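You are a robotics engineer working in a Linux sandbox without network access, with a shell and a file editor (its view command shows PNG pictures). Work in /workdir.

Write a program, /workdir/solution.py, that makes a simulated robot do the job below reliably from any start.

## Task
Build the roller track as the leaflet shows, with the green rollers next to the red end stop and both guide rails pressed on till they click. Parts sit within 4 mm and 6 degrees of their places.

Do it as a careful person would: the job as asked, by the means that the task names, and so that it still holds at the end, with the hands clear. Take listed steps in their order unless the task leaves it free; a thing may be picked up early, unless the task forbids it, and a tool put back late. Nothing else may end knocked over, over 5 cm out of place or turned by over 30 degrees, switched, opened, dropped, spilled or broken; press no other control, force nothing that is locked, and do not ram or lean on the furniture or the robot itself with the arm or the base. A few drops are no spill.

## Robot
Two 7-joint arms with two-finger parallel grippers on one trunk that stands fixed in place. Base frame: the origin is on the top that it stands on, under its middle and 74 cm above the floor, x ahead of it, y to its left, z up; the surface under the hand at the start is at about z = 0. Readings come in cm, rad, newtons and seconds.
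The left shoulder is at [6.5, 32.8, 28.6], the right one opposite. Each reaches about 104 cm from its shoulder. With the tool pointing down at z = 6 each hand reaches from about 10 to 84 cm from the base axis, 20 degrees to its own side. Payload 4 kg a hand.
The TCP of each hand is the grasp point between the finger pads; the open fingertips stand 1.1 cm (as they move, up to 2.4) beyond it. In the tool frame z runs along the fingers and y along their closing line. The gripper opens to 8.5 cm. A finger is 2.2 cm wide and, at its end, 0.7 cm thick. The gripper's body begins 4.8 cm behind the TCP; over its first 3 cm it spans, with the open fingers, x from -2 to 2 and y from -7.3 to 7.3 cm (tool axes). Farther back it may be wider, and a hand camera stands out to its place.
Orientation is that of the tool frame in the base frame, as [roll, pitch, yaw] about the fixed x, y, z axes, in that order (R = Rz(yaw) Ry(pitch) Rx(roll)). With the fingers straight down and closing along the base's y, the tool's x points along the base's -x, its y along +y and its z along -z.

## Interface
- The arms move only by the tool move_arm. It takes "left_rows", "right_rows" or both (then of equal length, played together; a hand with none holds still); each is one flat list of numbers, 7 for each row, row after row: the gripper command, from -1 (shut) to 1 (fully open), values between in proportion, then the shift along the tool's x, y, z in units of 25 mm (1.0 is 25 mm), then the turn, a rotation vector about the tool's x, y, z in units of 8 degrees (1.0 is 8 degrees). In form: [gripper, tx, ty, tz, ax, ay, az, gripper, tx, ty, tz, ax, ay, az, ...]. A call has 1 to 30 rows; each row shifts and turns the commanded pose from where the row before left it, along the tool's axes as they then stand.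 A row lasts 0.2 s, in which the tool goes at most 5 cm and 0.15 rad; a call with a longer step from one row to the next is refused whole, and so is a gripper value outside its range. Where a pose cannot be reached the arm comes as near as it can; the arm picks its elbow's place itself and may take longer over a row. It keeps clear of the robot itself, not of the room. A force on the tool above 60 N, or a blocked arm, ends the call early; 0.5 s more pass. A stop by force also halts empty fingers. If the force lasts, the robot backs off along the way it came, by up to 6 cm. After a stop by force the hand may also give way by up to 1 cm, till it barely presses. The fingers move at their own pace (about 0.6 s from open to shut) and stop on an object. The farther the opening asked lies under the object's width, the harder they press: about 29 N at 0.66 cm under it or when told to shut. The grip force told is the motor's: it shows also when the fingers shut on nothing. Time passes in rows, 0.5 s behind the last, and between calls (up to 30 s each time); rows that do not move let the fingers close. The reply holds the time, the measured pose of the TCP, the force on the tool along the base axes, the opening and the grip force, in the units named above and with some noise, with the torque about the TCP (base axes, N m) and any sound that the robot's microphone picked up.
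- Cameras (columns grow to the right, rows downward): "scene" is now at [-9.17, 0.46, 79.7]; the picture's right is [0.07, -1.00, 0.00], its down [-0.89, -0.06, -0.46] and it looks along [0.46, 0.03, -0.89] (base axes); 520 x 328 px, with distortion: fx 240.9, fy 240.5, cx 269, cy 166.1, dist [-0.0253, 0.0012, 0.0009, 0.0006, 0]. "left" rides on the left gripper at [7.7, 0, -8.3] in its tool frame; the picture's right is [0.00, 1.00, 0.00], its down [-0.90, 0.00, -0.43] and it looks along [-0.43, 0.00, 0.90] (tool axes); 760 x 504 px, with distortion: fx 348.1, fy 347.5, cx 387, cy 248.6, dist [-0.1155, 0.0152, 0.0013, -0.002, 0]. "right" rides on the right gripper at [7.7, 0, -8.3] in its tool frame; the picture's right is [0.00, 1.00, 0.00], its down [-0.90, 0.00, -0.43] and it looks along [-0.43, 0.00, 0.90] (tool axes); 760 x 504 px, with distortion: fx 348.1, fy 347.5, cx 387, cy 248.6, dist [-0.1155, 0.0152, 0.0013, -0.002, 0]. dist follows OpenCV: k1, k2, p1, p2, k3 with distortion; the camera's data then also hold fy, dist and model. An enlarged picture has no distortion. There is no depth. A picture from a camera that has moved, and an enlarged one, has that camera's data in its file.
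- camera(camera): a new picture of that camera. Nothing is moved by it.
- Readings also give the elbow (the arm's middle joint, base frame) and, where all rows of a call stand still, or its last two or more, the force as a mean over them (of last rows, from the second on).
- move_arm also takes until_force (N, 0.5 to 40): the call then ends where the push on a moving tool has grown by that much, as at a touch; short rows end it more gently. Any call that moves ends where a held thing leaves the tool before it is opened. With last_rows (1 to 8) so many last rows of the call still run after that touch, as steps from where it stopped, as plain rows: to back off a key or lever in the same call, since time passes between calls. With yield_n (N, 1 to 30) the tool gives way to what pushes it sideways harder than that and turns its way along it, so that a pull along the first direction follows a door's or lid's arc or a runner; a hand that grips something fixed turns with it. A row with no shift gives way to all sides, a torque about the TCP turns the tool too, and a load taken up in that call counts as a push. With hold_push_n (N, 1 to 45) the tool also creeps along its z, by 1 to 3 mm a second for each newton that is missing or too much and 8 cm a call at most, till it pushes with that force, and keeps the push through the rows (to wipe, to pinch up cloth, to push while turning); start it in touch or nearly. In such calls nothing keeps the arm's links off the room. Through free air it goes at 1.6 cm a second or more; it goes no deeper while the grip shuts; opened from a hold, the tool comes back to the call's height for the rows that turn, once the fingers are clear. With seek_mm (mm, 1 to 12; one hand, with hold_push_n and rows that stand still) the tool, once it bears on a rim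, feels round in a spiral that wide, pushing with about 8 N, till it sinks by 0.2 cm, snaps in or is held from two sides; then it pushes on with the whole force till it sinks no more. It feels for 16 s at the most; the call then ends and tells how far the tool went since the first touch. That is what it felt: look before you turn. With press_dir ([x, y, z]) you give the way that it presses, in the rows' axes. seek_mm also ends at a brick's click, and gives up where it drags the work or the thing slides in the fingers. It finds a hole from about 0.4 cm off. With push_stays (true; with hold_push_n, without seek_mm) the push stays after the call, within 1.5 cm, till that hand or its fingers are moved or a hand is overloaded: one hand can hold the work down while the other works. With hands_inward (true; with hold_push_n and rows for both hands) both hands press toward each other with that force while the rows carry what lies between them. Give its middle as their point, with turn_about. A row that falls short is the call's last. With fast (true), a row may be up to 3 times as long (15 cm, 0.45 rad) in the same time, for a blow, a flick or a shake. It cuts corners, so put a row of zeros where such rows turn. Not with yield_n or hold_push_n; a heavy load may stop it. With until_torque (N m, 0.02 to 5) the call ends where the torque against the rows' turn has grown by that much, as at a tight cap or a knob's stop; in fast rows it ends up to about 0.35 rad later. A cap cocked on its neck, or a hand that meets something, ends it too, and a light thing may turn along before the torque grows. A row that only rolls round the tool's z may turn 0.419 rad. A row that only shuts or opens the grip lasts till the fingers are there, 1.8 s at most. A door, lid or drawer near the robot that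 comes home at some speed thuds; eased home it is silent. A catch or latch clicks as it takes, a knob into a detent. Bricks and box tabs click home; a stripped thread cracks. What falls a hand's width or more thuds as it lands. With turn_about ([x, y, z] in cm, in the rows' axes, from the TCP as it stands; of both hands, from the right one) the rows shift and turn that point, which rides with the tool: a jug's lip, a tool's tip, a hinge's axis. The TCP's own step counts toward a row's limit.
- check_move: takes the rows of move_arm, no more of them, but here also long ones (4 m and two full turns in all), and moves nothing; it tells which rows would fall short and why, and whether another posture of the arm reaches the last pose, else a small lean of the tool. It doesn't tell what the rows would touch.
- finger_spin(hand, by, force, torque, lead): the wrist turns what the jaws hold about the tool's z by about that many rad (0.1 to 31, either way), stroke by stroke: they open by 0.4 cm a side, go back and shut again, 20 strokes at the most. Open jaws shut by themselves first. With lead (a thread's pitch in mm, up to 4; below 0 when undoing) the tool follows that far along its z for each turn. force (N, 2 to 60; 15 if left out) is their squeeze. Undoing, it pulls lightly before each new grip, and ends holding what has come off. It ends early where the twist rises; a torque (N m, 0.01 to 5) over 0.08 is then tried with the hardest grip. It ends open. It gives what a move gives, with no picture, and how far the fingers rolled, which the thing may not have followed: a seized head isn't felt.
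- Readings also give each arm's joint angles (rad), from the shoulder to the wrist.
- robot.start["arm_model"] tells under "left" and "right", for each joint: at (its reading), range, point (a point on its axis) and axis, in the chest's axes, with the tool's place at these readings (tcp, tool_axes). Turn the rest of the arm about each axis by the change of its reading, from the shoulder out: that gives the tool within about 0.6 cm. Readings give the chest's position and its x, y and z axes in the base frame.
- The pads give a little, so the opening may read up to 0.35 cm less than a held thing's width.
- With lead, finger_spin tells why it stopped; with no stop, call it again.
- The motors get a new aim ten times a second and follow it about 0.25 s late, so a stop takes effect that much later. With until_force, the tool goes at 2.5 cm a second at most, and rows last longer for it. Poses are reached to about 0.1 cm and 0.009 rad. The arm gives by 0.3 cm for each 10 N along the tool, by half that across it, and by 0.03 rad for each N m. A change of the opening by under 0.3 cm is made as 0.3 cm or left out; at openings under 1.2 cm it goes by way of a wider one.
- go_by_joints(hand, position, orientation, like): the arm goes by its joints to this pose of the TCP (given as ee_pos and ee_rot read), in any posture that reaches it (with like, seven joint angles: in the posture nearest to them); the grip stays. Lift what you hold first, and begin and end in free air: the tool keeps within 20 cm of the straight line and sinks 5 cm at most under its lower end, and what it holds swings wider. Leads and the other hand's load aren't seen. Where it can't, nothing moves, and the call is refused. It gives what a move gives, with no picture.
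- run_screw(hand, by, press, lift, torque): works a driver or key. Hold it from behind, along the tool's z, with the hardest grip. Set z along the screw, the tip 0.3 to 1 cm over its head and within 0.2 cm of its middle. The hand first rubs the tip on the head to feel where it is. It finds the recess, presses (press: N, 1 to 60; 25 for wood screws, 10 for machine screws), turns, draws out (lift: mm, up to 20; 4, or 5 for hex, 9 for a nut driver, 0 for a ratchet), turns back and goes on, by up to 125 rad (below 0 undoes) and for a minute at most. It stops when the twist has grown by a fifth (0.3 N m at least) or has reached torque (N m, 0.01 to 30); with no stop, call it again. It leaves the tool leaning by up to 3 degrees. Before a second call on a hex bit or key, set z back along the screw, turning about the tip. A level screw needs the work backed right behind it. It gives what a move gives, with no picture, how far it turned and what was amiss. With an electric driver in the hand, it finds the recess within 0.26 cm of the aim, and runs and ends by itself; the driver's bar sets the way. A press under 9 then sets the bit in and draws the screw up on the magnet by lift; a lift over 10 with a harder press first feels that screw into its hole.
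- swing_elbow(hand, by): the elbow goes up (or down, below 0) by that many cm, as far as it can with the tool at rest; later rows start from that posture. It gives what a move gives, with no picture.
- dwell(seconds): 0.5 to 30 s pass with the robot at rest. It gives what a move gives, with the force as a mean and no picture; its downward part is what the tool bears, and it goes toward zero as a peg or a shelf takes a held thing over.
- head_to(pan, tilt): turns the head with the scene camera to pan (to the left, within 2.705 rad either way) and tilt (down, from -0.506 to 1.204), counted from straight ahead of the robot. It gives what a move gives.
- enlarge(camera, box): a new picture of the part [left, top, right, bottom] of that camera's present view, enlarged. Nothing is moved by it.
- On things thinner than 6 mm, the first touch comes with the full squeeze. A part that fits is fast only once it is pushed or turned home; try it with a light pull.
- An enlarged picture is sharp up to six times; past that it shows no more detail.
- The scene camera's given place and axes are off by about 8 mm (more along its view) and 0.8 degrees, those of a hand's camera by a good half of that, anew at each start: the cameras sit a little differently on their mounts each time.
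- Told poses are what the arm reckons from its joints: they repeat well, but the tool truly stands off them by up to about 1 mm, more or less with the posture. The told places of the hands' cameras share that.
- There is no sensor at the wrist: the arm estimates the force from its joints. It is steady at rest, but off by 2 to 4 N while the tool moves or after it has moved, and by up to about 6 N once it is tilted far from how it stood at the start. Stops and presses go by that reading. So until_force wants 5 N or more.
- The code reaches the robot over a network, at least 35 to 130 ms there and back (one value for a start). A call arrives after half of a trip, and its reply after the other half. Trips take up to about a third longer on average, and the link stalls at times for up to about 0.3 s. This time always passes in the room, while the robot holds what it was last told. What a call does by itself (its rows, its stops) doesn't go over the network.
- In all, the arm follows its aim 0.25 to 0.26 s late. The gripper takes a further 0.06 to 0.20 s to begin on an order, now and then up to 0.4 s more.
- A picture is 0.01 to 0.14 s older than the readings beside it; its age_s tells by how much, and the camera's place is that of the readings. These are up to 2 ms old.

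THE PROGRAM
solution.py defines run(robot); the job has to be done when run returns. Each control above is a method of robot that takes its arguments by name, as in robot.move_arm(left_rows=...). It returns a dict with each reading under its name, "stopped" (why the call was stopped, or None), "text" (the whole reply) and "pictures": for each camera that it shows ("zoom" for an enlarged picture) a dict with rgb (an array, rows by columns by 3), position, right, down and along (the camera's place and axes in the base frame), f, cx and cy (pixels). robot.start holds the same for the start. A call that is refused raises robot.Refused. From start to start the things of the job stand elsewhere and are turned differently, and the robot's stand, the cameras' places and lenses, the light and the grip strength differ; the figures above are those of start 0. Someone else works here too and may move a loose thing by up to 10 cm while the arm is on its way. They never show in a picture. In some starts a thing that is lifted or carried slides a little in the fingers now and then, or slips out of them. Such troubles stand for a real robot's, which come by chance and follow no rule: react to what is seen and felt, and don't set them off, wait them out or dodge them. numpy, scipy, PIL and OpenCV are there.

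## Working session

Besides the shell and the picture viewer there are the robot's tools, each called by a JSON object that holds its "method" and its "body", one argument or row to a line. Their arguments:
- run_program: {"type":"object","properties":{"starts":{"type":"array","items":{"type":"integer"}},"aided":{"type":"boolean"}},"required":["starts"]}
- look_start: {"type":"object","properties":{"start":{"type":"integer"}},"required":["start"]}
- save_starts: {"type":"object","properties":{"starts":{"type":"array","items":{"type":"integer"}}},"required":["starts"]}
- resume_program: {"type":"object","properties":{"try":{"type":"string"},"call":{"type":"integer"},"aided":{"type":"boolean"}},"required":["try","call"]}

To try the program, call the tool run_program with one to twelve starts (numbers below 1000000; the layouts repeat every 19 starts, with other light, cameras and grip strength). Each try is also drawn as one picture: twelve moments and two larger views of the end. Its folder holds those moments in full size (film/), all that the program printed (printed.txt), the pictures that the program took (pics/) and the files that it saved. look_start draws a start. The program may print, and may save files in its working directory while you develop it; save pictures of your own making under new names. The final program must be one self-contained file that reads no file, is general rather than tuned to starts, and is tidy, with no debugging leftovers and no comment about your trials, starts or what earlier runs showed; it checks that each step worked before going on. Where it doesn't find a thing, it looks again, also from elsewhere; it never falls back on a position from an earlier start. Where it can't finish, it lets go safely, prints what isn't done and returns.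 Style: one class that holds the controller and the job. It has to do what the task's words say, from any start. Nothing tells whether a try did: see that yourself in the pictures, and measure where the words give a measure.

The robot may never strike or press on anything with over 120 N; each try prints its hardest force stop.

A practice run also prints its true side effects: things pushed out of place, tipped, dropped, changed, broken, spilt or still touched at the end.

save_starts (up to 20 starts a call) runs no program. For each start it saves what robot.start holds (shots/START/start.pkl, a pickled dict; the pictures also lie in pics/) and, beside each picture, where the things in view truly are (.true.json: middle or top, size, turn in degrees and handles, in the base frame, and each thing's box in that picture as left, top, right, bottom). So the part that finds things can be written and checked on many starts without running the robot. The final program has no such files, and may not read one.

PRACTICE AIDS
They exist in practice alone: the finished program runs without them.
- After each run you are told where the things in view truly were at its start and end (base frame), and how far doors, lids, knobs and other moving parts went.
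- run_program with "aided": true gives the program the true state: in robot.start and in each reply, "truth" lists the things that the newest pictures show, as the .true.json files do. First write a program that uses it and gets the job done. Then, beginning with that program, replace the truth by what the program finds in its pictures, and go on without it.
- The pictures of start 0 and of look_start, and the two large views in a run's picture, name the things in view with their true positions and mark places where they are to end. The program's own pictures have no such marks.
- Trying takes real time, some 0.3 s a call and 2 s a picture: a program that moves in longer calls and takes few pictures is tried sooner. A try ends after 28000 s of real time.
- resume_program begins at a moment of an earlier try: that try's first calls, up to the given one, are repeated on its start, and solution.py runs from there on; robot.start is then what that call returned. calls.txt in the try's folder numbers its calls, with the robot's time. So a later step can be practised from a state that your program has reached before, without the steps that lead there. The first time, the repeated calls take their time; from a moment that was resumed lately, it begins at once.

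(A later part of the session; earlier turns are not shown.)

```bash
cd /workdir; sed -n 420,830p dev/core.py
```

```text
        rows = [[grip, *Rotation.from_rotvec(-turn * row / count).apply(shift) / count / 2.5,
                 *turn / count / np.radians(8)] for row in range(count)] + [[grip] + [0] * 6] * rest
        for first in range(0, len(rows), 30):
            self.call('move_arm', **{hand + '_rows': np.ravel(rows[first:first + 30]).tolist()}, **options)
            if 'out of reach' in self.state['text']:
                self.aim[hand] = self.tool(hand)
                return 'out of reach'
            if self.state['stopped']:
                self.aim[hand] = self.tool(hand)
                if norm(turn) < 1e-6:
                    self.aim[hand][:3, :3] = start[:3, :3]
                return self.state['stopped']
        self.aim[hand] = target
        return None

    def go(self, hand, target, **options):
        """A move that has to arrive."""
        stopped = self.move(hand, target, **options)
        if stopped:
            raise RuntimeError(f'the {hand} hand was stopped: {stopped}')

    def set_opening(self, hand, opening):
        self.opening[hand] = opening
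        self.move(hand, self.aim[hand])

    def settle(self, hand, target, point=(0, 0, 0)):
        """Goes to target and corrects what the arm misses by, at a point of the tool."""
        point = np.array(point, float)
        self.go(hand, target)
        for _ in range(4):
            tool = self.tool(hand)
            turn = turn_between(tool, target)
            miss = carry(target, point) - carry(tool, point)
            if norm(turn) > 0.011 or abs(turn[2]) > 0.0055 or norm(miss) > 0.3:
                self.aim[hand] = tool
                self.go(hand, target)
            elif norm(miss[:2]) > 0.06:
                self.go(hand, pose(miss) @ self.aim[hand])
            else:
                return
        if norm(self.tool(hand)[:3, 3] - target[:3, 3]) > 0.5:
            raise RuntimeError(f'the {hand} hand does not reach its pose')

    def lift(self, hand, height):
        """Straight up till the TCP is at least this high."""
        if self.aim[hand][2, 3] < height - 0.1:
            self.go(hand, raised(self.aim[hand], height - self.aim[hand][2, 3]))

    def lower(self, hand, depth, step=0.4):
        """Straight down, ending at a touch; gives whether it touched."""
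        return bool(self.move(hand, raised(self.aim[hand], -depth), step=step, until_force=TOUCH))

    def swing_to(self, hand, target):
        """Goes to target by the joints, and ends with the elbow up."""
        yaw, pitch, roll = Rotation.from_matrix(target[:3, :3]).as_euler('ZYX')
        self.call('go_by_joints', hand=hand, position=target[:3, 3].tolist(), orientation=[roll, pitch, yaw],
                  like=np.radians(posture(hand, target)).tolist())
        self.aim[hand] = self.tool(hand) if self.state['stopped'] else target
        if self.state['stopped']:
            raise RuntimeError(f'the {hand} hand was stopped: {self.state["stopped"]}')

    def roll_to(self, hand, target):
        """Goes straight to a near pose of another tilt, in stages that keep the elbow up."""
        start = self.aim[hand]
        turn = turn_between(start, target)
        count = int(norm(turn) / 0.35) + 1
        for share in np.arange(1, count + 1) / count:
            shift = share * (target[:3, 3] - start[:3, 3])
            self.swing_to(hand, pose(shift) @ start @ twist(np.r_[0, 0, 0, share * turn]))

    def unroll(self, hand, shift=(0, 0, 0)):
        """Turns a hand that is rolled to point sideways till it points down, and shifts it meanwhile."""
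        tool = self.aim[hand]
        if abs(tool[2, 1]) > 0.5:
            self.roll_to(hand, pose(shift) @ tool @ pose(roll=np.degrees(np.arctan2(tool[2, 1], -tool[2, 2]))))

    def travel(self, hand, target):
        """Goes through free air in short stages, the wrist turning the way that is open to it."""
        self.unroll(hand)
        start = self.aim[hand]
        change = posture(hand, target) - posture(hand, start)
        swing = -SIDE[hand] * (change[0] + change[6])
        swing += wrap(heading(target) - heading(start) - swing)
        shift = target[:3, 3] - start[:3, 3]
        level = pose(yaw=-heading(start)) @ start
        lean = turn_between(level, pose(yaw=-heading(target)) @ target)
        count = int(max(1, np.ceil(norm(shift) / 16), np.ceil(abs(swing) / 100)))
        for share in np.arange(1, count + 1) / count:
            stage = pose(yaw=heading(start) + share * swing) @ level @ twist(np.r_[0, 0, 0, share * lean])
            stage[:3, 3] = start[:3, 3] + share * shift
            try:
                self.swing_to(hand, stage)
            except self.robot.Refused:
                self.go(hand, stage)

    def raise_elbows(self):
        """Brings both arms, from whatever posture, to the one with the elbow up."""
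        for hand in HANDS:
            self.lift(hand, 28)
            self.call('swing_elbow', hand=hand, by=25)
            bearing = -SIDE[hand] * posture(hand, self.aim[hand])[0]
            self.swing_to(hand, pose(self.aim[hand][:3, 3], bearing + 60 * SIDE[hand]) @ DOWN)

    def park(self, hand):
        if hand not in self.parked:
            self.lift(hand, TRANSIT + 3)
            self.travel(hand, pose((40, 44 * SIDE[hand], 26), 90 * SIDE[hand]) @ DOWN)
            self.parked.add(hand)

    def visit(self, hand, target):
        """Takes an empty hand over everything to target, with the other hand out of the way."""
        self.park(other_than(hand))
        self.parked.discard(hand)
        self.lift(hand, TRANSIT)
        self.travel(hand, raised(target, max(TRANSIT - target[2, 3], 0)))
        if target[2, 3] < TRANSIT and self.move(hand, target, step=1.0, until_force=TOUCH + 3):
            raise RuntimeError(f'something is in the way of the {hand} hand')

    # ------------------------------------------------------------------ vision

    @staticmethod
    def camera_pose(picture):
        result = pose(picture['position'])
        axes = np.array([picture['right'], picture['down'], picture['along']], float).T
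        result[:3, :3] = Rotation.from_matrix(axes).as_matrix()
        return result

    def make_view(self, picture, camera):
        image = cv2.GaussianBlur(picture['rgb'].astype(np.float32), (0, 0), 0.7)
        view = SimpleNamespace(
            camera=camera, image=image, colour=colour_maps(image), pose=self.camera_pose(picture),
            dist=np.array(picture.get('dist', np.zeros(5))),
            focal=np.array([picture['f'], picture.get('fy', picture['f'])]),
            centre=np.array([picture['cx'], picture['cy']]) - 0.5,
            clear=np.zeros(image.shape[:2], np.float32))
        view.clear[4:-4, 4:-4] = 1
        if camera in HANDS:
            view.tool = self.tool(camera)
            view.pose = view.tool @ self.mount[camera]
            for hull in gripper_hulls(self.state[camera + '_opening']):
                corners = project(view, carry(inv(self.mount[camera]), hull))
                cv2.fillConvexPoly(view.clear, cv2.convexHull(np.round(corners).astype(np.int32)), 0)
        view.field = edge_field(image) * view.clear[..., None]
        return view

    def look(self, camera):
        return self.make_view(self.robot.camera(camera=camera)['pictures'][camera], camera)

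    @staticmethod
    def detect(view, kind, height, around=(38, 0), span=(34, 66), least=0.36):
        """Rough poses of the parts of a kind that lie with their middle at a height, best first."""
        cell = 0.3
        xs, ys = (np.arange(mid - reach, mid + reach, cell) for mid, reach in zip(around, span))
        plane = np.stack(np.broadcast_arrays(xs[:, None], ys[None], height), -1)
        pixels = project(view, carry(inv(view.pose), plane))
        plan = sample((view.colour[kind] - 0.5) * view.clear, pixels)
        length, width = HALF[kind][:2]
        ticks = np.arange(-int((length + 4) / cell), int((length + 4) / cell) + 1) * cell
        best, best_yaw = np.full(plan.shape, -1.0), np.zeros(plan.shape)
        for yaw in np.arange(0, 180, 2.0 if length > 10 else 5.0):
            cos, sin = np.cos(np.radians(yaw)), np.sin(np.radians(yaw))
            u = np.abs(ticks[:, None] * cos + ticks[None] * sin) - length
            v = np.abs(ticks[None] * cos - ticks[:, None] * sin) - width
            outside = np.maximum(u, v)
            body, rim = outside < 0, (outside > 0.7) & (outside < 1.7)
            if kind == 'frame':
                body &= (u > -2.4) | (v > -1.4)
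                rim = (outside > 1.5) & (outside < 3) | (u < -4) & (v < -3) & (v > -4.5)
            kernel = (body / body.sum() - rim / rim.sum()).astype(np.float32)
            score = cv2.filter2D(plan, -1, kernel, borderType=cv2.BORDER_CONSTANT)
            best_yaw[score > best] = yaw
            best = np.maximum(best, score)
        found = []
        while best.max() > least and len(found) < 8:
            i, j = np.unravel_index(best.argmax(), best.shape)
            found.append(pose((xs[i], ys[j], height), best_yaw[i, j]))
            nearby = np.abs(carry(inv(found[-1]), plane))
            best[(nearby[..., 0] < length + 3) & (nearby[..., 1] < width + 1.5)] = -1
        return found

    @staticmethod
    def visible_edges(view, kind, local, covers):
        """The edges in sight of a part at the pose local in the camera's axes, with their normals."""
        edges = edges_of(kind, inv(local)[:3, 3])
        points = carry(local, edges[:, :3])
        pixels = project(view, points)
        along = project(view, carry(local, edges[:, :3] + 0.02 * edges[:, 3:])) - pixels
        length = norm(along, axis=1)
        seen = (points[:, 2] > 1) & (length > 0.02) & (sample(view.clear, pixels[None])[0] > 0.99)
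        for other, place in covers:
            into = inv(place) @ view.pose
            seen &= ~hidden(into[:3, 3], carry(into, points), solids(other) * 1.03)
        return edges[seen], (along[seen] / length[seen, None])[:, ::-1] * [1, -1]

    def scan(self, views, kind, place, ranges, covers=(), about=None):
        """The pose near place whose edges match best; ranges maps a twist's axis to (reach, step)."""
        about = levelled(place) if about is None else about
        axes = [np.arange(-round(reach / step), round(reach / step) + 1) * step
                for reach, step in (ranges.get(axis, (0, 1)) for axis in range(6))]
        grid = np.array(list(itertools.product(*axes)), float)
        turns = Rotation.from_rotvec(-grid[:, 3:]).as_matrix()
        score = -1e-3 * norm(grid, axis=1)
        for view in views:
            edges, normals = self.visible_edges(view, kind, inv(view.pose) @ place, covers)
            if len(edges) >= 10:
                points = carry(inv(about) @ place, edges[:, :3]) @ turns + grid[:, None, :3]
                pixels = project(view, carry(inv(view.pose) @ about, points).astype(np.float32))
                doubled = np.stack([normals[:, 0] ** 2 - normals[:, 1] ** 2, 2 * normals.prod(1)], 1)
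                score += (sample(view.field, pixels) * doubled).sum((1, 2))
        return twisted(place, about, grid[score.argmax()])

    def adjust(self, terms, spread, radii, start=0.0):
        """Fits unknowns of a given prior spread to the edges in the pictures.

        A term is (view, kind, covers, a function from the unknowns to the part's pose in the
        camera's axes). Gives the unknowns and the share of the edges that match at the end:
        that of the lengthwise or that of the crosswise edges, whichever is less.
        """
        values, prior, share = np.zeros(len(spread)) + start, 1 / np.square(spread), 0.0
        for radius in radii:
            matches, hits, lengthwise = [], [], []
            for view, kind, covers, local in terms:
                edges, normals = self.visible_edges(view, kind, local(values), covers)
                if len(edges) < 10:
                    continue
                points = edges[:, :3]
                pixels = project(view, carry(local(values), points))
                shift, strength = find_edges(view.image, pixels, normals, radius)
                matches.append((view, local, points, pixels + shift[:, None] * normals,
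                                normals * ramp(strength, 2, 8)[:, None]))
                hits += list((np.abs(shift) < 1.2) & (strength > 3.5))
                lengthwise += list(np.abs(edges[:, 3]) > 0.999)
            if not matches:
                return values, 0.0

            def misses(trial):
                return np.concatenate([((project(view, carry(local(trial), points)) - targets) * weights).sum(1)
                                       for view, local, points, targets, weights in matches])

            for _ in range(2):
                error = misses(values)
                slopes = np.array([(misses(values + step) - error) / 1e-5 for step in 1e-5 * np.eye(len(values))])
                weighted = slopes / (1 + (3 * error / radius) ** 2)
                values = values - np.linalg.solve(weighted @ slopes.T + np.diag(prior),
                                                  weighted @ error + prior * values)
            groups = (np.array(lengthwise), ~np.array(lengthwise))
            share = min(np.sum(hits & group) / max(group.sum(), 14) for group in groups)
        return values, share

    def fit(self, views, kind, place, spread, covers=(), radii=(4, 3, 2, 1.5), about=None):
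        """A part's pose refined on its edges, and the share of them that match."""
        about = levelled(place) if about is None else about

        def local(values, view):
            return inv(view.pose) @ twisted(place, about, values)

        values, share = self.adjust([(view, kind, covers, partial(local, view=view)) for view in views], spread, radii)
        return twisted(place, about, values), share

    @staticmethod
    def colour_share(view, kind, place):
        """How much of a part's upper side has the part's colour, of what is in sight."""
        across = np.cross(place[:3, 0], (0, 0, 1)) * HALF[kind][1]
        top = spine(kind, place) + [0, 0, 0.6 * np.abs(place[2, 1:3]) @ HALF[kind][1:]]
        pixels = project(view, carry(inv(view.pose), np.array([top + side * across for side in (-0.7, 0, 0.7)])))
        clear = sample(view.clear, pixels)
        return (sample(view.colour[kind], pixels) * clear).sum() / max(clear.sum(), 12)

    def covers(self, hand, frame=False):
        """The fitted parts, and the frame if asked, as things that can hide an edge."""
        things = [(kind, self.frame[hand] @ seat) for kind, seat in self.fitted.values()]
        return things + [('frame', self.frame[hand])] * frame

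    def convincing(self, views, kind, place, share):
        return share > 0.55 and max(self.colour_share(view, kind, place) for view in views) > 0.35

    # ------------------------------------------------------------------ finding things

    def find_frame(self):
        """The frame's rough pose, from the head's camera."""
        view = self.make_view(self.robot.start['pictures']['scene'], 'scene')
        for pan, tilt in ((0, 1.05), (0.5, 1.0), (-0.5, 1.0), (0, 0.7), (None, None)):
            found = self.detect(view, 'frame', BOARD_THICKNESS + SLOT_FLOOR)
            if found:
                return raised(found[0], -SLOT_FLOOR)
            if pan is not None:
                for hand in HANDS:
                    self.park(hand)
                self.call('head_to', pan=pan, tilt=tilt)
                view = self.look('scene')
        raise RuntimeError('the frame is not to be seen')

    def calibrate(self, hand, rough):
        """Measures the frame, and how the hand's camera sits on its mount, from several sides."""
        views = []
        bearing = -SIDE[hand] * posture(hand, pose(rough[:3, 3]) @ DOWN)[0]
        for turn, height in ((70, 21), (70, 14), (160, 14), (250, 14), (250, 21)):
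            self.visit(hand, pose(rough[:3, 3] + [0, 0, height], bearing + SIDE[hand] * turn) @ DOWN)
            views.append(self.look(hand))
        self.mount[hand], self.frame[hand] = self.solve_mount(hand, views, rough)

    def solve_mount(self, hand, views, rough):
        """The camera's pose on the tool and the frame's pose that agree with all the views."""
        glimpses = [self.glimpse_frame(view, raised(place, -SLOT_FLOOR), 4.5) for view in (views[0], views[-1])
                    for place in self.detect(view, 'frame', rough[2, 3] + SLOT_FLOOR, rough[:2, 3], (10, 10), 0.1)[:1]]
        if not glimpses:
            raise RuntimeError(f'the {hand} camera does not find the frame')
        first = max(glimpses, key=lambda glimpse: glimpse[1])[0]
        glimpses = [self.glimpse_frame(view, first, 1.8) for view in views]
        corners = np.array(list(itertools.product((-10, 10), (-7, 7), (3,))))
        spread = np.array([0.4, 0.4, 0.6, 0.01, 0.01, 0.01, 1, 1, 0.01, 0.002, 0.002, 0.03])
        fits = []
        for turn in EITHER_WAY:
            level = pose((*first[:2, 3], rough[2, 3]), heading(first)) @ turn

            def local(values, view):
                return inv(view.tool @ self.told_mount[hand] @ twist(values[:6])) @ level @ twist(values[6:])

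            def misses(values):
                seen = [(carry(local(values, view), corners) - carry(inv(view.pose) @ place @ turn, corners)) * share
                        for view, (place, share) in zip(views, glimpses)]
                return np.r_[np.ravel(seen), 0.05 * values / spread]

            start = least_squares(misses, np.zeros(12), loss='soft_l1', f_scale=0.1, x_scale=spread).x
            values, share = self.adjust([(view, 'frame', (), partial(local, view=view)) for view in views],
                                        spread, (6, 4, 3, 2, 1.5), start)
            fits.append((share, self.told_mount[hand] @ twist(values[:6]), level @ twist(values[6:])))
        share, mount, frame = max(fits, key=lambda fit: fit[0])
        if share < 0.55:
            raise RuntimeError(f'the {hand} camera does not measure the frame well')
        return mount, frame

    def glimpse_frame(self, view, place, reach):
        """The frame's pose in one picture, and the share of its edges that match."""
        ranges = {0: (reach, 0.3), 1: (1.8, 0.2), 2: (0.8, 0.8), 5: (reach / 60, 0.0175)}
        place = self.scan([view], 'frame', place, ranges)
        return self.fit([view], 'frame', place, (1, 1, 1, 0.03, 0.03, 0.1), radii=(8, 6, 4, 3, 2))

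    def trace(self, views, kind, place, reach):
        """A part that lies near place, only shifted and turned, and the share of its edges that match."""
        covers = self.covers(views[0].camera, frame=True)
        ranges = {0: (1.6 * reach, 0.15), 1: (reach, 0.12), 5: (0.06 * reach, 0.012)}
        return self.fit(views, kind, self.scan(views, kind, place, ranges, covers), (1, 1, 0.05, 0.003, 0.003, 0.1),
                        covers)

    def trace_fallen(self, views, kind, rough):
        """Poses, with their shares, of a part seen at rough that may lie on things, tilted or on its side."""
        hand, eye, length = views[0].camera, views[0].pose[:3, 3], HALF[kind][0]
        covers, floor = self.covers(hand, frame=True), self.frame[hand][2, 3]
        ray = (rough[:3, 3] - eye) / (rough[2, 3] - eye[2])
        for roll, height, rise in itertools.product((0,) if kind in ROLLERS else (0, 90, 45, -45),
                                                    (1.4, 3, 4.6, 6.2), (0, -2, 2, -4.5, 4.5)):
            place = lying(eye + ray * (floor + height - eye[2]), rough[:3, 0] + ray * rise / length, roll)
            if place[2, 3] - half_height(kind, place) < floor - 1.2:
                continue
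            place = self.scan(views[:1], kind, place, {0: (3, 0.2), 1: (1.2, 0.15), 5: (0.09, 0.015)}, covers)
            place = self.scan(views, kind, place, {0: (1, 0.2), 2: (1.2, 0.2), 4: (1.2 / length, 0.2 / length)},
                              covers, facing(place, eye))
            askew = roll % 90 != 0
            place, share = self.fit(views, kind, place, (1, 1, 1.5, 0.3 if askew else 0.003, 0.2, 0.2), covers,
                                    (5, 4, 3, 2, 1.5), lying(place[:3, 3], place[:3, 0]))
            sunk = floor - place[2, 3] + half_height(kind, place)
            if sunk < BOARD_THICKNESS + 0.5 and not runs_through(kind, place, covers):
                yield place, share - 0.07 * askew - 0.15 * (sunk > 0.4)

    def survey(self, y, fallen=None):
        """Looks at a strip of the work place from two sides and notes the parts that lie there.

        Parts of the kind fallen are also sought in other positions than level on the board.
        """
        hand = 'left' if y > self.frame['left'][1, 3] - 5 else 'right'
        floor, views = self.frame[hand][2, 3], []
        for x, aside in ((27, -3), (39, 3)):
            self.visit(hand, pose((x, np.clip(y, -45, 40) + aside, 21), 90 * SIDE[hand]) @ DOWN)
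            if self.opening[hand] < FULL_OPENING:
                self.set_opening(hand, FULL_OPENING)
            views.append(self.look(hand))
        self.loose = [(kind, place) for kind, place in self.loose if abs(place[1, 3] - y) > 8]
        for kind in filter(self.needed, NAME):
            fits = [self.trace(views, kind, rough, 1.5) for view in views
                    for rough in self.detect(view, kind, floor + HALF[kind][2], (33, y), (22, 22))
                    if not self.by_leaflet(rough)]
            self.adopt(views, kind, [fit for fit in fits if kind != fallen or fit[1] > 0.8])
            if kind == fallen:
                sightings = [(pair, rough) for pair in (views, views[::-1])
                             for rough in self.detect(pair[0], kind, floor + 3, (33, y), (22, 22), 0.15)]
                for pair, rough in sightings:
                    if self.lacking(kind) > 0 and not (self.by_leaflet(rough) or self.known(pair[0], kind, rough)):
                        fits += self.trace_fallen(pair, kind, rough)
                        self.adopt(views, kind, [fit for fit in fits if fit[1] > 0.8])
                self.adopt(views, kind, fits)

    def adopt(self, views, kind, fits):
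        """Notes the parts that fits show, the best first; a fit that runs through a better one is left out."""
        hand = views[0].camera
        for place, share in sorted(fits, key=lambda fit: -fit[1]):
            clash = runs_through(kind, place, self.loose + self.covers(hand))
            if self.lacking(kind) > 0 and not clash and self.convincing(views, kind, place, share):
                self.note(hand, kind, place)

    def by_leaflet(self, place):
        """Whether a place lies behind the frame, where the leaflet leans and shows drawn parts."""
        ahead, aside = place[:2, 3] - self.frame['left'][:2, 3]
        return ahead > HALF['frame'][0] + 1.5 and abs(aside) < 32

    def known(self, view, kind, rough):
        """Whether what a picture shows at rough is a part of the kind that has been noted before."""
        eye = view.pose[:3, 3]
        sight = carry(pose(eye), np.outer(np.linspace(0.7, 1.3, 60), rough[:3, 3] - eye))
        return any(inside(kind, place, sight).any() and abs(place[:3, 0] @ rough[:3, 0]) > 0.8
                   for other, place in self.loose + self.covers(view.camera) if other == kind)
```

```bash
cd /workdir; sed -n 830,1250p dev/core.py
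```

```text
                   for other, place in self.loose + self.covers(view.camera) if other == kind)

    def note(self, hand, kind, place):
        """Takes note of a part, as fitted if it lies in a seat of its kind."""
        if kind in ROLLERS:
            place = lying(place[:3, 3], place[:3, 0])
        self.forget(place)
        for step, (other, seat) in enumerate(STEPS):
            if other == kind and abs(place[2, 2]) > 0.95 and any(self.in_seat(hand, kind, place @ turn, seat)
                                                                  for turn in EITHER_WAY):
                self.fitted[step] = (kind, seat)
                return
        self.loose.append((kind, place))

    def forget(self, place):
        self.loose = [(kind, other) for kind, other in self.loose if norm(other[:3, 3] - place[:3, 3]) > 1.2]

    def needed(self, kind):
        return sum(other == kind and step not in self.fitted for step, (other, _) in enumerate(STEPS))

    def lacking(self, kind):
        """How many more parts of a kind the track needs than are known to lie about."""
        return self.needed(kind) - sum(other == kind for other, _ in self.loose)

    def hints(self):
        """The y of each part that the head's camera suggests and that is lacking."""
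        for hand in HANDS:
            self.park(hand)
        view, frame = self.look('scene'), self.frame['left']
        for kind in NAME:
            for hint in self.detect(view, kind, frame[2, 3] + HALF[kind][2])[:self.needed(kind) + 2]:
                on_frame = (np.abs(carry(inv(frame), hint[:3, 3])[:2]) < np.add(HALF['frame'][:2], 2)).all()
                known = any(other == kind and norm(place[:3, 3] - hint[:3, 3]) < 4.5 for other, place in self.loose)
                if self.lacking(kind) > 0 and not (on_frame or known or self.by_leaflet(hint)):
                    yield hint[1, 3]

    def search(self, kind):
        """Looks for the parts of a kind: where there was trouble, where there are hints, then all over."""
        if self.trouble is not None:
            for y in (self.trouble, self.trouble + 9, self.trouble - 9):
                if self.lacking(kind) > 0:
                    self.survey(y, fallen=kind)
            self.trouble = None
        if self.lacking(kind) > 0:
            for y in self.hints():
                self.survey(y)
        for y in (36, 22, 8, -6, -20, -34):
            if self.lacking(kind) > 0:
                self.survey(y, fallen=kind)
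        if self.lacking(kind) >= max(self.needed(kind), 1):
            raise LookupError(f'no loose {NAME[kind]} is to be found')

    # ------------------------------------------------------------------ handling parts

    def crowding(self, hand, place, tool, opening):
        """How much of the open hand would be in the way of the other things."""
        points = carry(tool, gripper_points(opening))
        blocked = points[:, 2] < min(self.frame[hand][2, 3], place[2, 3] - 0.6)
        for other, where in self.loose + self.covers(hand, frame=True):
            if other == 'frame' or norm(where[:3, 3] - place[:3, 3]) > 1.2:
                blocked |= inside(other, where, points)
        return blocked.sum()

    def grips(self, kind):
        """Every way to take hold of a loose part of a kind, with a cost for being unusual."""
        rolls = (0, 25, -25) if kind in ROLLERS else (0, 180)
        tables = [(UPRIGHT, GRIP[kind], 0)]
        if kind in SIDE_GRIP:
            tables.append((ON_SIDE, SIDE_GRIP[kind], 30))
        for where, turn, roll, (stance, (alongs, above, leans), cost) in itertools.product(
                [place for other, place in self.loose if other == kind], EITHER_WAY, rolls, tables):
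            place = where @ turn @ pose(roll=roll)
            upward = place @ stance
            fallen = where[2, 3] > self.frame['left'][2, 3] + HALF[kind][2] + 0.4
            for along, lean, play in itertools.product(alongs, leans, (1.4, 0.6)) if upward[2, 2] > 0.5 else ():
                yield SimpleNamespace(
                    kind=kind, place=place, stance=stance, opening=width_of(kind, stance) + play,
                    grip=stance @ pose((along, 0, above), pitch=lean) @ DOWN,
                    cost=(cost + 4 * leans.index(lean) + 3 * alongs.index(along) - 2 * play
                          + 40 * abs(upward[2, 1]) - 45 * fallen))

    def plan(self, kind, seat):
        """The easiest way to bring a part to a seat."""
        ways = []
        for way in self.grips(kind):
            tool = way.place @ way.grip
            crowding = self.crowding('left', way.place, tool, way.opening)
            way.cost += 25 * (crowding > 0) + crowding + sum(15 for spot in self.bad_grips
                                                             if norm(spot - tool[:3, 3]) < 0.8)
            for hand, turn in itertools.product(HANDS, EITHER_WAY):
                goal = self.frame[hand] @ seat @ turn @ inv(way.stance) @ way.grip
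                effort = strain(hand, tool) + strain(hand, goal)
                cost = (way.cost + effort + abs(wrap(heading(goal) - heading(tool))) / 45 + 3 * (hand in self.parked)
                        + 12 * (SIDE[hand] * (way.place[1, 3] - self.frame[hand][1, 3]) < 0))
                if effort < 100:
                    ways.append((cost, way, hand, seat @ turn))
        if not ways:
            self.loose = [(other, place) for other, place in self.loose if other != kind]
            raise RuntimeError(f'the {NAME[kind]} lies out of reach')
        _, way, way.hand, way.seat = min(ways, key=lambda entry: entry[0])
        return way

    def still_there(self, hand, kind, place, reach):
        """The pose of the part that the hand is about to take."""
        views = [self.look(hand)]
        seen, share = self.trace(views, kind, place, reach)
        if not self.convincing(views, kind, seen, share + 0.1):
            raise RuntimeError(f'the {NAME[kind]} is not where it was')
        return seen

    def take(self, way):
        """Picks up a part as planned and lifts it over everything."""
        hand, kind, place = way.hand, way.kind, way.place
        hover = way.stance @ raised(inv(way.stance) @ way.grip, 7.5)
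        self.forget(place)
        self.visit(hand, place @ hover)
        self.set_opening(hand, way.opening)
        place = self.still_there(hand, kind, place, 1.0)
        self.settle(hand, place @ hover)
        self.move(hand, self.aim[hand] @ inv(hover) @ way.grip, step=0.5, until_force=TOUCH)
        place = self.still_there(hand, kind, place, 0.5)
        if norm((inv(self.tool(hand)) @ place @ way.grip)[:3, 3]) > 0.45:
            self.bad_grips.append((place @ way.grip)[:3, 3])
            self.nudge(hand, kind, place, way.opening)
            raise RuntimeError(f'the fingers do not get round the {NAME[kind]}')
        self.grasp(hand, kind, place, way.stance)
        self.lift(hand, self.tool(hand)[2, 3] + self.skyline(kind) - place[2, 3] + half_height(kind, place))
        self.measure_held()

    def nudge(self, hand, kind, place, opening):
        """Drags a part with the shut fingertips toward the side that has more room."""
        level = levelled(place)
        side = min((-1, 1), key=lambda side: self.crowding(hand, place, level @ pose((0, 2 * side, 1.5)) @ DOWN, opening))
        top = np.abs(place[2, 1:3]) @ HALF[kind][1:] if kind not in ROLLERS else HALF[kind][1]
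        self.lift(hand, TRANSIT - 2)
        self.set_opening(hand, 0.0)
        self.visit(hand, level @ pose((0, -0.3 * side, top + fingertip(0) + 2)) @ DOWN)
        if self.lower(hand, 3):
            self.move(hand, level @ pose((0, 3 * side, -0.2)) @ inv(level) @ self.aim[hand], step=1.0)

    def skyline(self, kind):
        """The height at which a carried part's underside passes over everything."""
        floor = self.frame['left'][2, 3]
        tops = [place[2, 3] + half_height(other, place) for other, place in self.loose + self.covers('left')]
        return max(tops + [floor + PIN_TOP]) + 0.4 + 0.1 * HALF[kind][0]

    def grasp(self, hand, kind, place, stance):
        """Shuts the fingers on a part, which squares it between them."""
        self.set_opening(hand, 0.0)
        local = inv(self.tool(hand)) @ place @ stance
        squared = pose(local[:3, 3] * [1, 0, 1], pitch=np.degrees(np.arctan2(-local[2, 0], local[0, 0])))
        self.held = SimpleNamespace(hand=hand, kind=kind, stance=stance, place=squared @ inv(stance))
        self.check_grip()

    def check_grip(self):
        held = self.held
        if abs(self.state[held.hand + '_opening'] - width_of(held.kind, held.stance) + 0.1) > 0.35:
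            self.held = None
            raise RuntimeError(f'the {NAME[held.kind]} is not in the fingers')

    def measure_held(self):
        """Measures how the part sits in the fingers; gives the picture."""
        self.check_grip()
        held = self.held
        view = self.look(held.hand)
        fits = []
        for ranges in ({}, {0: (2.0, 0.1), 2: (1.2, 0.2), 4: (0.28, 0.0175)}):
            place = self.scan([view], held.kind, view.tool @ held.place, ranges, about=view.tool)
            place = self.scan([view], held.kind, place, {0: (0.2, 0.1), 1: (0.2, 0.05), 2: (0.3, 0.1), 4: (0.03, 0.01)},
                              about=view.tool)
            fits.append(self.fit([view], held.kind, place, (2, 0.1, 2, 0.005, 0.5, 0.01), about=view.tool))
        place, share = fits[int(fits[1][1] > fits[0][1] + 0.02)]
        if share < 0.6:
            raise RuntimeError(f'it is not clear how the {NAME[held.kind]} sits in the fingers')
        held.place = inv(view.tool) @ place
        return view

    def refit_frame(self, view):
        held = [(self.held.kind, view.tool @ self.held.place)] if self.held else []
        frame, share = self.fit([view], 'frame', self.frame[view.camera], (0.3, 0.3, 0.05, 0.001, 0.001, 0.01),
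                                self.covers(view.camera) + held, radii=(5, 3, 2, 1.5))
        if share > 0.4:
            self.frame[view.camera] = frame

    def misfit(self, hand, kind, place, seat):
        """How far the ends of a part lie beside and above their places."""
        ends = np.outer((-1, 1), (HOLE_AT.get(kind, AXLE_END), 0, 0))
        offsets = carry(place, ends) - carry(self.frame[hand] @ seat, ends)
        return norm(offsets[:, :2], axis=1).max(), offsets[:, 2].max()

    def in_seat(self, hand, kind, place, seat):
        beside, above = self.misfit(hand, kind, place, seat)
        return beside < 0.5 and above < 0.85

    def carry_over(self, place, height=0.0):
        """Carries the held part over everything till it hangs above a place, by at least this height."""
        held = self.held
        now = self.tool(held.hand) @ held.place
        skyline = self.skyline(held.kind)
        self.lift(held.hand, self.tool(held.hand)[2, 3] + skyline - now[2, 3] + half_height(held.kind, now) - 0.3)
        height = max(height, skyline - place[2, 3] + HALF[held.kind][2])
        self.park(other_than(held.hand))
        self.travel(held.hand, raised(place, height) @ inv(held.place))

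    def insert(self, seat):
        """Carries the held part over its seat and lowers it in."""
        held = self.held
        hand, kind = held.hand, held.kind
        hover = ENTRY[kind] + 0.7

        def over_seat():
            return raised(self.frame[hand] @ seat, hover) @ inv(held.place)

        self.carry_over(self.frame[hand] @ seat, hover + 1)
        self.refit_frame(self.measure_held())
        for shift in ((0, 0), (0, 0), (0.12, 0), (-0.12, 0), (0, 0.12), (0, -0.12)):
            for _ in range(4):
                target = over_seat()
                self.settle(hand, pose((*shift, 0)) @ target, held.place[:3, 3])
                self.refit_frame(self.measure_held())
                if self.misfit(hand, kind, raised(target @ held.place, -hover), seat)[0] < 0.08:
                    break
            self.lower(hand, hover + 0.6, step=0.25)
            self.refit_frame(self.measure_held())
            beside, above = self.misfit(hand, kind, self.tool(hand) @ held.place, seat)
            if beside < 0.4 and above < 0.9:
                return
            self.lift(hand, over_seat()[2, 3])
        raise RuntimeError(f'the {NAME[kind]} does not go into its seat')

    def let_go(self):
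        held, self.held = self.held, None
        self.set_opening(held.hand, width_of(held.kind, held.stance) + 0.7)
        self.lift(held.hand, TRANSIT)

    def is_seated(self, view, kind, seat):
        """Whether a picture shows a part of the kind in a seat."""
        hand = view.camera
        covers = [(other, place) for other, place in self.covers(hand)
                  if norm(place[:3, 3] - (self.frame[hand] @ seat)[:3, 3]) > 0.1]
        place = self.scan([view], kind, self.frame[hand] @ seat, {0: (0.2, 0.1), 1: (0.3, 0.1)}, covers)
        place, share = self.fit([view], kind, place, (0.3, 0.3, 0.2, 0.005, 0.02, 0.02), covers)
        return self.convincing([view], kind, place, share + 0.1) and self.in_seat(hand, kind, place, seat)

    def put_down(self):
        """Sets the held part down, as it lies in the fingers, where there is room beside the frame."""
        held = self.held
        hand, kind, frame = held.hand, held.kind, self.frame[held.hand]
        laid = raised(inv(held.stance), half_height(kind, held.stance))
        play = 0.8 * (HALF['frame'][0] - HALF[kind][0])

        def drawback(place):
            room = min([5.5] + [cdist(spine(kind, place), spine(*other)).min() for other in self.loose])
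            return strain(hand, place @ inv(held.place)) + abs(place[1, 3]) / 3 - 10 * room

        spots = itertools.product((0, -play, play), (-22, -18, -14, 14, 18, 22), EITHER_WAY)
        place = min((frame @ pose((x, y, 0)) @ turn @ laid for x, y, turn in spots), key=drawback)
        try:
            self.carry_over(place)
        except RuntimeError as problem:
            print('Setback:', problem)
        self.check_grip()
        self.lower(hand, self.tool(hand)[2, 3] - frame[2, 3])
        place = self.tool(hand) @ held.place
        self.let_go()
        self.note(hand, kind, place)

    def hand_over(self):
        """Passes the held part to the other hand, turned by a quarter about its length."""
        held = self.held
        giver, taker, kind = held.hand, other_than(held.hand), held.kind
        stance, table = (UPRIGHT, GRIP) if held.stance is ON_SIDE else (ON_SIDE, SIDE_GRIP)
        self.carry_over(pose(MEETING) @ ABOUT_FACE @ inv(held.stance))
        given = pose(MEETING, roll=-90 * SIDE[giver]) @ ABOUT_FACE @ inv(held.stance)
        self.roll_to(giver, given @ inv(held.place))
        self.measure_held()
        place = (self.frame[taker] @ inv(self.frame[giver]) @ self.tool(giver) @ held.place
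                 @ inv(given) @ pose(MEETING))
        grip = place @ pose((TAKEOVER_AT[kind], 0, table[kind][1])) @ DOWN
        self.set_opening(taker, width_of(kind, stance) + 2)
        self.parked.discard(taker)
        self.travel(taker, raised(grip, 8))
        self.settle(taker, raised(grip, 6))
        self.go(taker, grip, step=0.5, until_force=TOUCH + 3)
        self.grasp(taker, kind, place @ inv(stance), stance)
        self.set_opening(giver, width_of(kind, held.stance) + 1.5)
        self.swing_to(giver, self.aim[giver] @ pose((0, 0, -6)))
        self.unroll(giver, (0, 18 * SIDE[giver], 4))
        self.park(giver)
        self.measure_held()

    # ------------------------------------------------------------------ the job

    def fit_part(self, step):
        kind, seat = STEPS[step]
        way = self.plan(kind, seat)
        self.take(way)
        if way.stance is ON_SIDE:
            self.hand_over()
            self.put_down()
            return
        self.insert(way.seat)
        self.let_go()
        if not self.is_seated(self.look(way.hand), kind, seat):
            raise RuntimeError(f'the {NAME[kind]} is not in its seat')
        self.fitted[step] = (kind, seat)

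    def press_rail(self, step):
        """Presses on a rail's middle with shut fingers till it clicks."""
        tips = pose((0, 0, HALF['rail'][2] + fingertip(0))) @ DOWN
        _, hand, top = min(((strain(hand, top) + 5 * (hand in self.parked), hand, top) for hand in HANDS
                            for top in (self.frame[hand] @ STEPS[step][1] @ turn @ tips for turn in EITHER_WAY)),
                           key=lambda way: way[0])
        self.visit(hand, raised(top, 5))
        self.set_opening(hand, 0.0)
        for depth in (1.8, 2.3):
            self.settle(hand, raised(top, 1.5))
            self.heard.clear()
            self.lower(hand, 2.0, step=0.25)
            if self.tool(hand)[2, 3] > top[2, 3] + 0.45:
                del self.fitted[step]
                raise RuntimeError('the guide rail stands on a pin')
            self.move(hand, raised(self.aim[hand], -depth), step=0.25, rest=4)
            self.lift(hand, top[2, 3] + 1.5)
            if any('snap' in sound or 'click' in sound for sound in self.heard):
                self.clicked.add(step)
                self.lift(hand, TRANSIT)
                return
        self.turn_over(step)
        raise RuntimeError('the guide rail did not click and has been turned over')

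    def turn_over(self, step):
        """Takes a rail off its pins and lays it aside the other way up: it clicks only one way."""
        kind, seat = self.fitted.pop(step)
        self.loose = [(other, place) for other, place in self.loose if other != kind]
        self.loose.append((kind, self.frame['left'] @ seat))
        self.take(self.plan(kind, seat))
        self.hand_over()
        self.hand_over()
        self.put_down()

    def recover(self):
        """Empties the fingers and gets the hands clear of the work."""
        if self.held:
            self.check_grip()
            self.put_down()
        for hand in HANDS:
            if self.opening[hand] == 0 and self.state[hand + '_opening'] > 0.3:
                self.set_opening(hand, min(self.state[hand + '_opening'] + 0.8, FULL_OPENING))
            self.lift(hand, TRANSIT)

    def attempt(self, action, *arguments, tries=8):
        """Does something, and tries it anew after a setback."""
        for number in range(tries):
            try:
                if number:
                    self.recover()
                return action(*arguments)
            except (RuntimeError, self.robot.Refused) as problem:
                print('Setback:', problem)
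                for hand in set(HANDS) - self.parked:
                    self.trouble = self.tool(hand)[1, 3]
        raise LookupError('it has been tried too often')

    def do_step(self, step):
        kind = STEPS[step][0]
        for _ in range(3):
            if step not in self.fitted:
                self.search(kind)
            if step not in self.fitted:
                self.fit_part(step)
        if step not in self.fitted:
            raise RuntimeError(f'the {NAME[kind]} keeps falling over')
        if kind == 'rail' and step not in self.clicked:
            self.press_rail(step)

    def inspect(self):
        """Looks the track over and forgets the parts that are not in their seats."""
        hand = 'right'
        self.visit(hand, self.frame[hand] @ pose((0, 0, 21), -90) @ DOWN)
        self.set_opening(hand, FULL_OPENING)
        view = self.look(hand)
        self.refit_frame(view)
        self.fitted = {step: part for step, part in self.fitted.items() if self.is_seated(view, *part)}
        self.trouble = self.frame[hand][1, 3]

    def build(self):
        self.attempt(self.raise_elbows, tries=2)
        rough = self.attempt(self.find_frame, tries=2)
        for hand in HANDS:
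            self.attempt(self.calibrate, hand, rough, tries=3)
        self.trouble = None
        before_rails = sum(kind != 'rail' for kind, _ in STEPS)
        for count in (before_rails, len(STEPS)):
            for step in range(count):
                self.attempt(self.do_step, step)
            self.attempt(self.inspect, tries=2)

    def withdraw(self):
        self.recover()
        for hand in HANDS:
            self.park(hand)

    def run(self):
        for action in (self.build, partial(self.attempt, self.withdraw, tries=3)):
            try:
                action()
            except LookupError as problem:
                print('Giving up:', problem)
        missing = [f'{NAME[kind]} of step {step + 1}' for step, (kind, _) in enumerate(STEPS)
                   if step not in self.fitted or kind == 'rail' and step not in self.clicked]
        print('Not done: ' + ', '.join(missing) if missing else 'The roller track is built.')


def run(robot):
    RollerTrackJob(robot).run()
```

```bash
cd /workdir; cat dev/off.py dev/t12.py dev/wrap.py dev/drop2.py dev/mk.sh dev/edlib.py; ls runs | tail -30
```

```text
from core import *
import pickle,json,time
class Rb: pass
def job(start):
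    r=Rb(); r.start=pickle.load(open(f'/workdir/shots/{start}/start.pkl','rb')); return RollerTrackJob(r)
def load(J,path,hand):
    pic=pickle.load(open(path,'rb'))
    if 'st' in pic: J.state=pic['st']
    return J.make_view(pic,hand)
def draw(J,view,items,out,scale=2,crop=None,mask=True):
    im=cv2.resize(np.clip(view.image,0,255).astype(np.uint8),None,fx=scale,fy=scale,interpolation=cv2.INTER_CUBIC)
    if mask:
        cs,_=cv2.findContours((view.clear>0).astype(np.uint8),cv2.RETR_LIST,cv2.CHAIN_APPROX_SIMPLE)
        cv2.drawContours(im,[(c*scale).astype(np.int32) for c in cs],-1,(0,255,255),1)
    for it in items:
        kind,place=it[:2]; covers=it[2] if len(it)>2 else ()
        local=inv(view.pose)@place
        pts,n=J.visible_edges(view,kind,local,covers)
        px=(project(view,carry(local,pts[:,:3]))+0.5)*scale-0.5
        for p in px: cv2.circle(im,(int(round(p[0]*8)),int(round(p[1]*8))),10,(255,0,255),-1,cv2.LINE_AA,3)
    if crop: im=im[crop[1]*scale:crop[3]*scale,crop[0]*scale:crop[2]*scale]
    cv2.imwrite(out,im[...,::-1])
def show(p):
    return np.round(p[:3,3],3),np.round(Rotation.from_matrix(p[:3,:3]).as_euler('xyz',degrees=True),2)
import glob,os
from types import SimpleNamespace
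from PIL import Image
def replay(run,k):
    """job and view as they were at picture k (1-based) of a try"""
    run=glob.glob(f'/workdir/runs/{run}*')[0]
    L=pickle.load(open(run+'/log.pkl','rb'))[k-1]
    files=[f for f in sorted(glob.glob(run+'/pics/*.json')) if not os.path.basename(f).startswith('000') and 'true' not in f]
    f=files[k-1]; pic=json.load(open(f)); pic['rgb']=np.array(Image.open(f[:-5]+'.png').convert('RGB'))
    J=job(0); J.state=L['state']; J.mount=L['mount']; J.told_mount=L['told']; J.frame=L['frame']; J.fitted=L['fitted']; J.loose=L['loose']
    J.held=SimpleNamespace(**L['held']) if L['held'] else None
    return J,J.make_view(pic,L['camera'])
from off import *
import sys,glob,re,collections
stats=collections.defaultdict(list)
for run in sys.argv[1:]:
    k=None;cache={}
    for l in open(glob.glob(f'/workdir/runs/{run}*')[0]+('/log.txt' if os.path.exists(glob.glob(f'/workdir/runs/{run}*')[0]+'/log.txt') else '/printed.txt')):
        m=re.search(r'PIC (\d+) ',l)
        if m: k=int(m.group(1))
        m=re.match(r'\s+(steel|green|stop|rail) \((\S+) (\S+) (\S+) \| (\S+) (\S+) (\S+)\) share (\S+) col \S+ (\S+)',l)
        if m:
            v=list(map(float,m.groups()[1:8])); p=pose(v[:3],v[5],v[4],v[3])
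            if v[6]<0.55: continue
            if k not in cache: cache={k:replay(run,k)}
            J,vw=cache[k]; kind=m.group(1)
            c={o:J.colour_share(vw,o,p) for o in ('steel','green','stop','rail','frame')}
            own=c.pop(kind); oth=max(c,key=c.get)
            stats[kind].append((round(float(own),2),oth,round(float(c[oth]),2),v[6],run,k,v[:3]))
for kind,s in stats.items():
    print(kind,len(s))
    for r in sorted(s)[:4]: print('   low',r)
    for r in sorted(s,key=lambda r:r[0]-r[2])[:3]: print('   marg',r)
    for r in sorted(s,key=lambda r:r[3])[:5]: print('   share',r)


# ---- practice logging ----
import pickle as _pk, time as _tm, traceback as _tb
import builtins as _bi
_lines=[]
def print(*a,**k): _lines.append(' '.join(str(x) for x in a))
def _show(p):
    return '(%.2f %.2f %.2f | %.1f %.1f %.1f)' % (*p[:3,3], *Rotation.from_matrix(p[:3,:3]).as_euler('xyz',degrees=True))
class _Dev(RollerTrackJob):
    n=0; pics=0; log=[]
    def call(self, control, **a):
        super().call(control, **a); self.n+=1
        st=self.state; h=a.get('hand') or ('left' if 'left_rows' in a else 'right')
        extra=[l[:200] for l in st['text'].split('\n') if not l.startswith(('time','left_','right_','chest','head pan','left joints','right joints','truth','hardest','stops so far'))]
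        extra=[('TOUCH' if 'changed by as much' in l else l) for l in extra]
        if extra or control!='move_arm' or 'until_force' in a or VERBOSE:
            print(f'  [{self.n}] t={st["time"]} {control} {h} {_show(self.tool(h)@DOWN)} F{st[h+"_contact_force"]} o={st[h+"_opening"]} g={st[h+"_grip_force"]} j={np.degrees(st[h+"_joint angles"]).astype(int).tolist()}',*extra)
        self.maxelb=max(getattr(self,'maxelb',0),st['left_elbow'][1] if self.n>3 else 0)
    seen_truth=[]
    def truth(self,reply):
        for t in reply.get('truth') or []:
            if not any(w in t['name'] for w in ('roller','stop','rail','frame')): continue
            key=(t['name'],tuple(t.get('centre',t.get('top',()))),t.get('yaw') or 0,t.get('tilt') or 0,tuple(t.get('foot_top_z',())))
            if not any(k[0]==key[0] and norm(np.subtract(k[1],key[1]))<0.25 and abs(wrap(k[2]-key[2],180))<2 and (abs(k[3]-key[3])<2 or 'roller' in k[0]) for k in self.seen_truth):
                self.seen_truth.append(key); print('      TRUTH',*key)
    def look(self, camera):
        reply=self.robot.camera(camera=camera); self.truth(reply)
        v=self.make_view(reply['pictures'][camera],camera); self.n+=1; self.pics+=1
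        self.log.append(dict(truth=reply.get('truth'),n=self.n,camera=camera,state={k:x for k,x in self.state.items() if k!='pictures'},mount=dict(self.mount),told=self.told_mount,frame=dict(self.frame),fitted=dict(self.fitted),held=None if self.held is None else dict(vars(self.held)),loose=list(self.loose)))
        print(f'  [{self.n}] PIC {self.pics} {camera}', _show(v.tool@DOWN) if camera in HANDS else '')
        return v
    def convincing(self, views, kind, place, share):
        r=super().convincing(views, kind, place, share)
        if share>0.4 or not self.quiet: print(f'      {kind} {_show(place)} share {share:.2f} col {max(self.colour_share(v,kind,place) for v in views):.2f} {"ok" if r else "NO"}')
        return r
    quiet=False
    shares=[]
    def fit(self,*a,**k):
        r=super().fit(*a,**k); self.shares=self.shares[-5:]+[round(float(r[1]),2)]; return r
    def survey(self,*a,**k):
        self.quiet=True; print('  SURVEY',a,k)
        try: return super().survey(*a,**k)
        finally: self.quiet=False; print('    loose',[(k,_show(p)) for k,p in self.loose])
    def calibrate(self,hand,rough):
        super().calibrate(hand,rough); print('CAL',hand,_show(inv(self.told_mount[hand])@self.mount[hand]),_show(self.frame[hand]))
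    def measure_held(self,*a,**k):
        r=super().measure_held(*a,**k); print('      inhand',_show(inv(self.held.place)@DOWN),'at',_show(self.tool(self.held.hand)@self.held.place),'sh',self.shares[-3:],'frame',_show(self.frame[self.held.hand])); return r
    def misfit(self,*a):
        r=super().misfit(*a); print('      misfit %.2f %.2f'%r); return r
    def do_step(self,step):
        print('STEP',step,STEPS[step][0],'t',self.state['time']); return super().do_step(step)
    def take(self,w):
        print('  take',w.hand,w.kind,_show(w.place),'grip',_show(w.grip@DOWN),'open',w.opening,'cost',round(w.cost,1),'SIDE' if w.stance is ON_SIDE else ''); return super().take(w)
VERBOSE=False
_CLS=_Dev
def run(robot):
    j=_CLS(robot); t0=_tm.process_time()
    try: j.run()
    except Exception: print('CRASH',_tb.format_exc()[-450:])
    _pk.dump(j.log,open('log.pkl','wb'))
    print('calls',j.n,'pics',j.pics,'t',j.state['time'],'cpu',round(_tm.process_time()-t0),'maxelb',j.maxelb)
    open('log.txt','w').write('\n'.join(_lines)+'\n')
    _bi.print('\n'.join(l[:(900 if l.startswith('CRASH') else 110)] for l in _lines if not l.startswith((' ','STEP','CAL')))[-900:])

DROPS=set(range(9)); SHARE=(0.15,1.0); SEED=0
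class _Drop(_Dev):
    step=None; dropped=set()
    def do_step(self,step):
        self.step=step; return super().do_step(step)
    def insert(self, seat):
        if self.step in self.dropped or self.step not in DROPS: return super().insert(seat)
        self.dropped.add(self.step)
        rng=np.random.default_rng(SEED+self.step+10*int(abs(self.robot.start['pictures']['scene']['position'][0])*1000))
        share=rng.uniform(*SHARE)
        held=self.held; hand,kind=held.hand,held.kind
        place=self.frame[hand]@seat
        goal=raised(place,max(ENTRY[kind]+1.7,self.skyline(kind)-place[2,3]+HALF[kind][2]))@inv(held.place)
        start=self.aim[hand]
        def at(f):
            p=start@twist(np.r_[0,0,0,f*turn_between(start,goal)]); p[:3,3]=start[:3,3]+f*(goal[:3,3]-start[:3,3]); return p
        L=norm(goal[:3,3]-start[:3,3]); v=1.7
        f0=max(share-5*v/L,0)
        if f0>0: self.travel(hand,at(f0))
        a=self.aim[hand]; step=inv(a)@at(f0+v/L)
        rv=Rotation.from_matrix(step[:3,:3]).as_rotvec()
        op=2*(width_of(held.kind,held.stance)+0.4)/FULL_OPENING-1
        rows=[[-1 if r<2 else op,*(step[:3,3]/2.5),*(rv/np.radians(8))] for r in range(6)]
        self.call('move_arm',**{hand+'_rows':np.ravel(rows).tolist()})
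        self.aim[hand]=self.tool(hand); self.opening[hand]=width_of(held.kind,held.stance)+0.4; self.held=None
        print(' DROP',kind,'share %.2f'%share,_show(self.tool(hand)@DOWN))
        raise RuntimeError('forced '+kind)
_CLS=_Drop
cd /workdir; cat dev/core.py dev/wrap.py > solution.py; python3 -m py_compile solution.py && echo built
import re
class Ed:
    def __init__(s,f='/workdir/dev/core.py'): s.f=f; s.s=open(f).read()
    def rep(s,a,b,n=1):
        assert s.s.count(a)==n,(s.s.count(a),a)
        s.s=s.s.replace(a,b)
    def fun(s,name,new):
        m=re.search(r'    def %s\(.*?(?=\n    def |\n    @|\n    # ---|\n\ndef )'%name,s.s,re.S)
        s.s=s.s[:m.start()]+(new.strip('\n')+'\n' if new.strip() else '')+s.s[m.end()+(0 if new.strip() else 1):]
    def save(s): open(s.f,'w').write(s.s)
016_start6
017_start3
017_start4
018_start3
018_start4
019_start1
019_start10
019_start3
019_start5
019_start6
020_start3
020_start8
020_start9
021_start3
021_start4
022_start0
022_start8
023_start0
023_start8
024_start1
024_start2
025_start2
026_start2
027_start0
028_start0
029_start5
030_start5
031_start3
031_start4
031_start7
```

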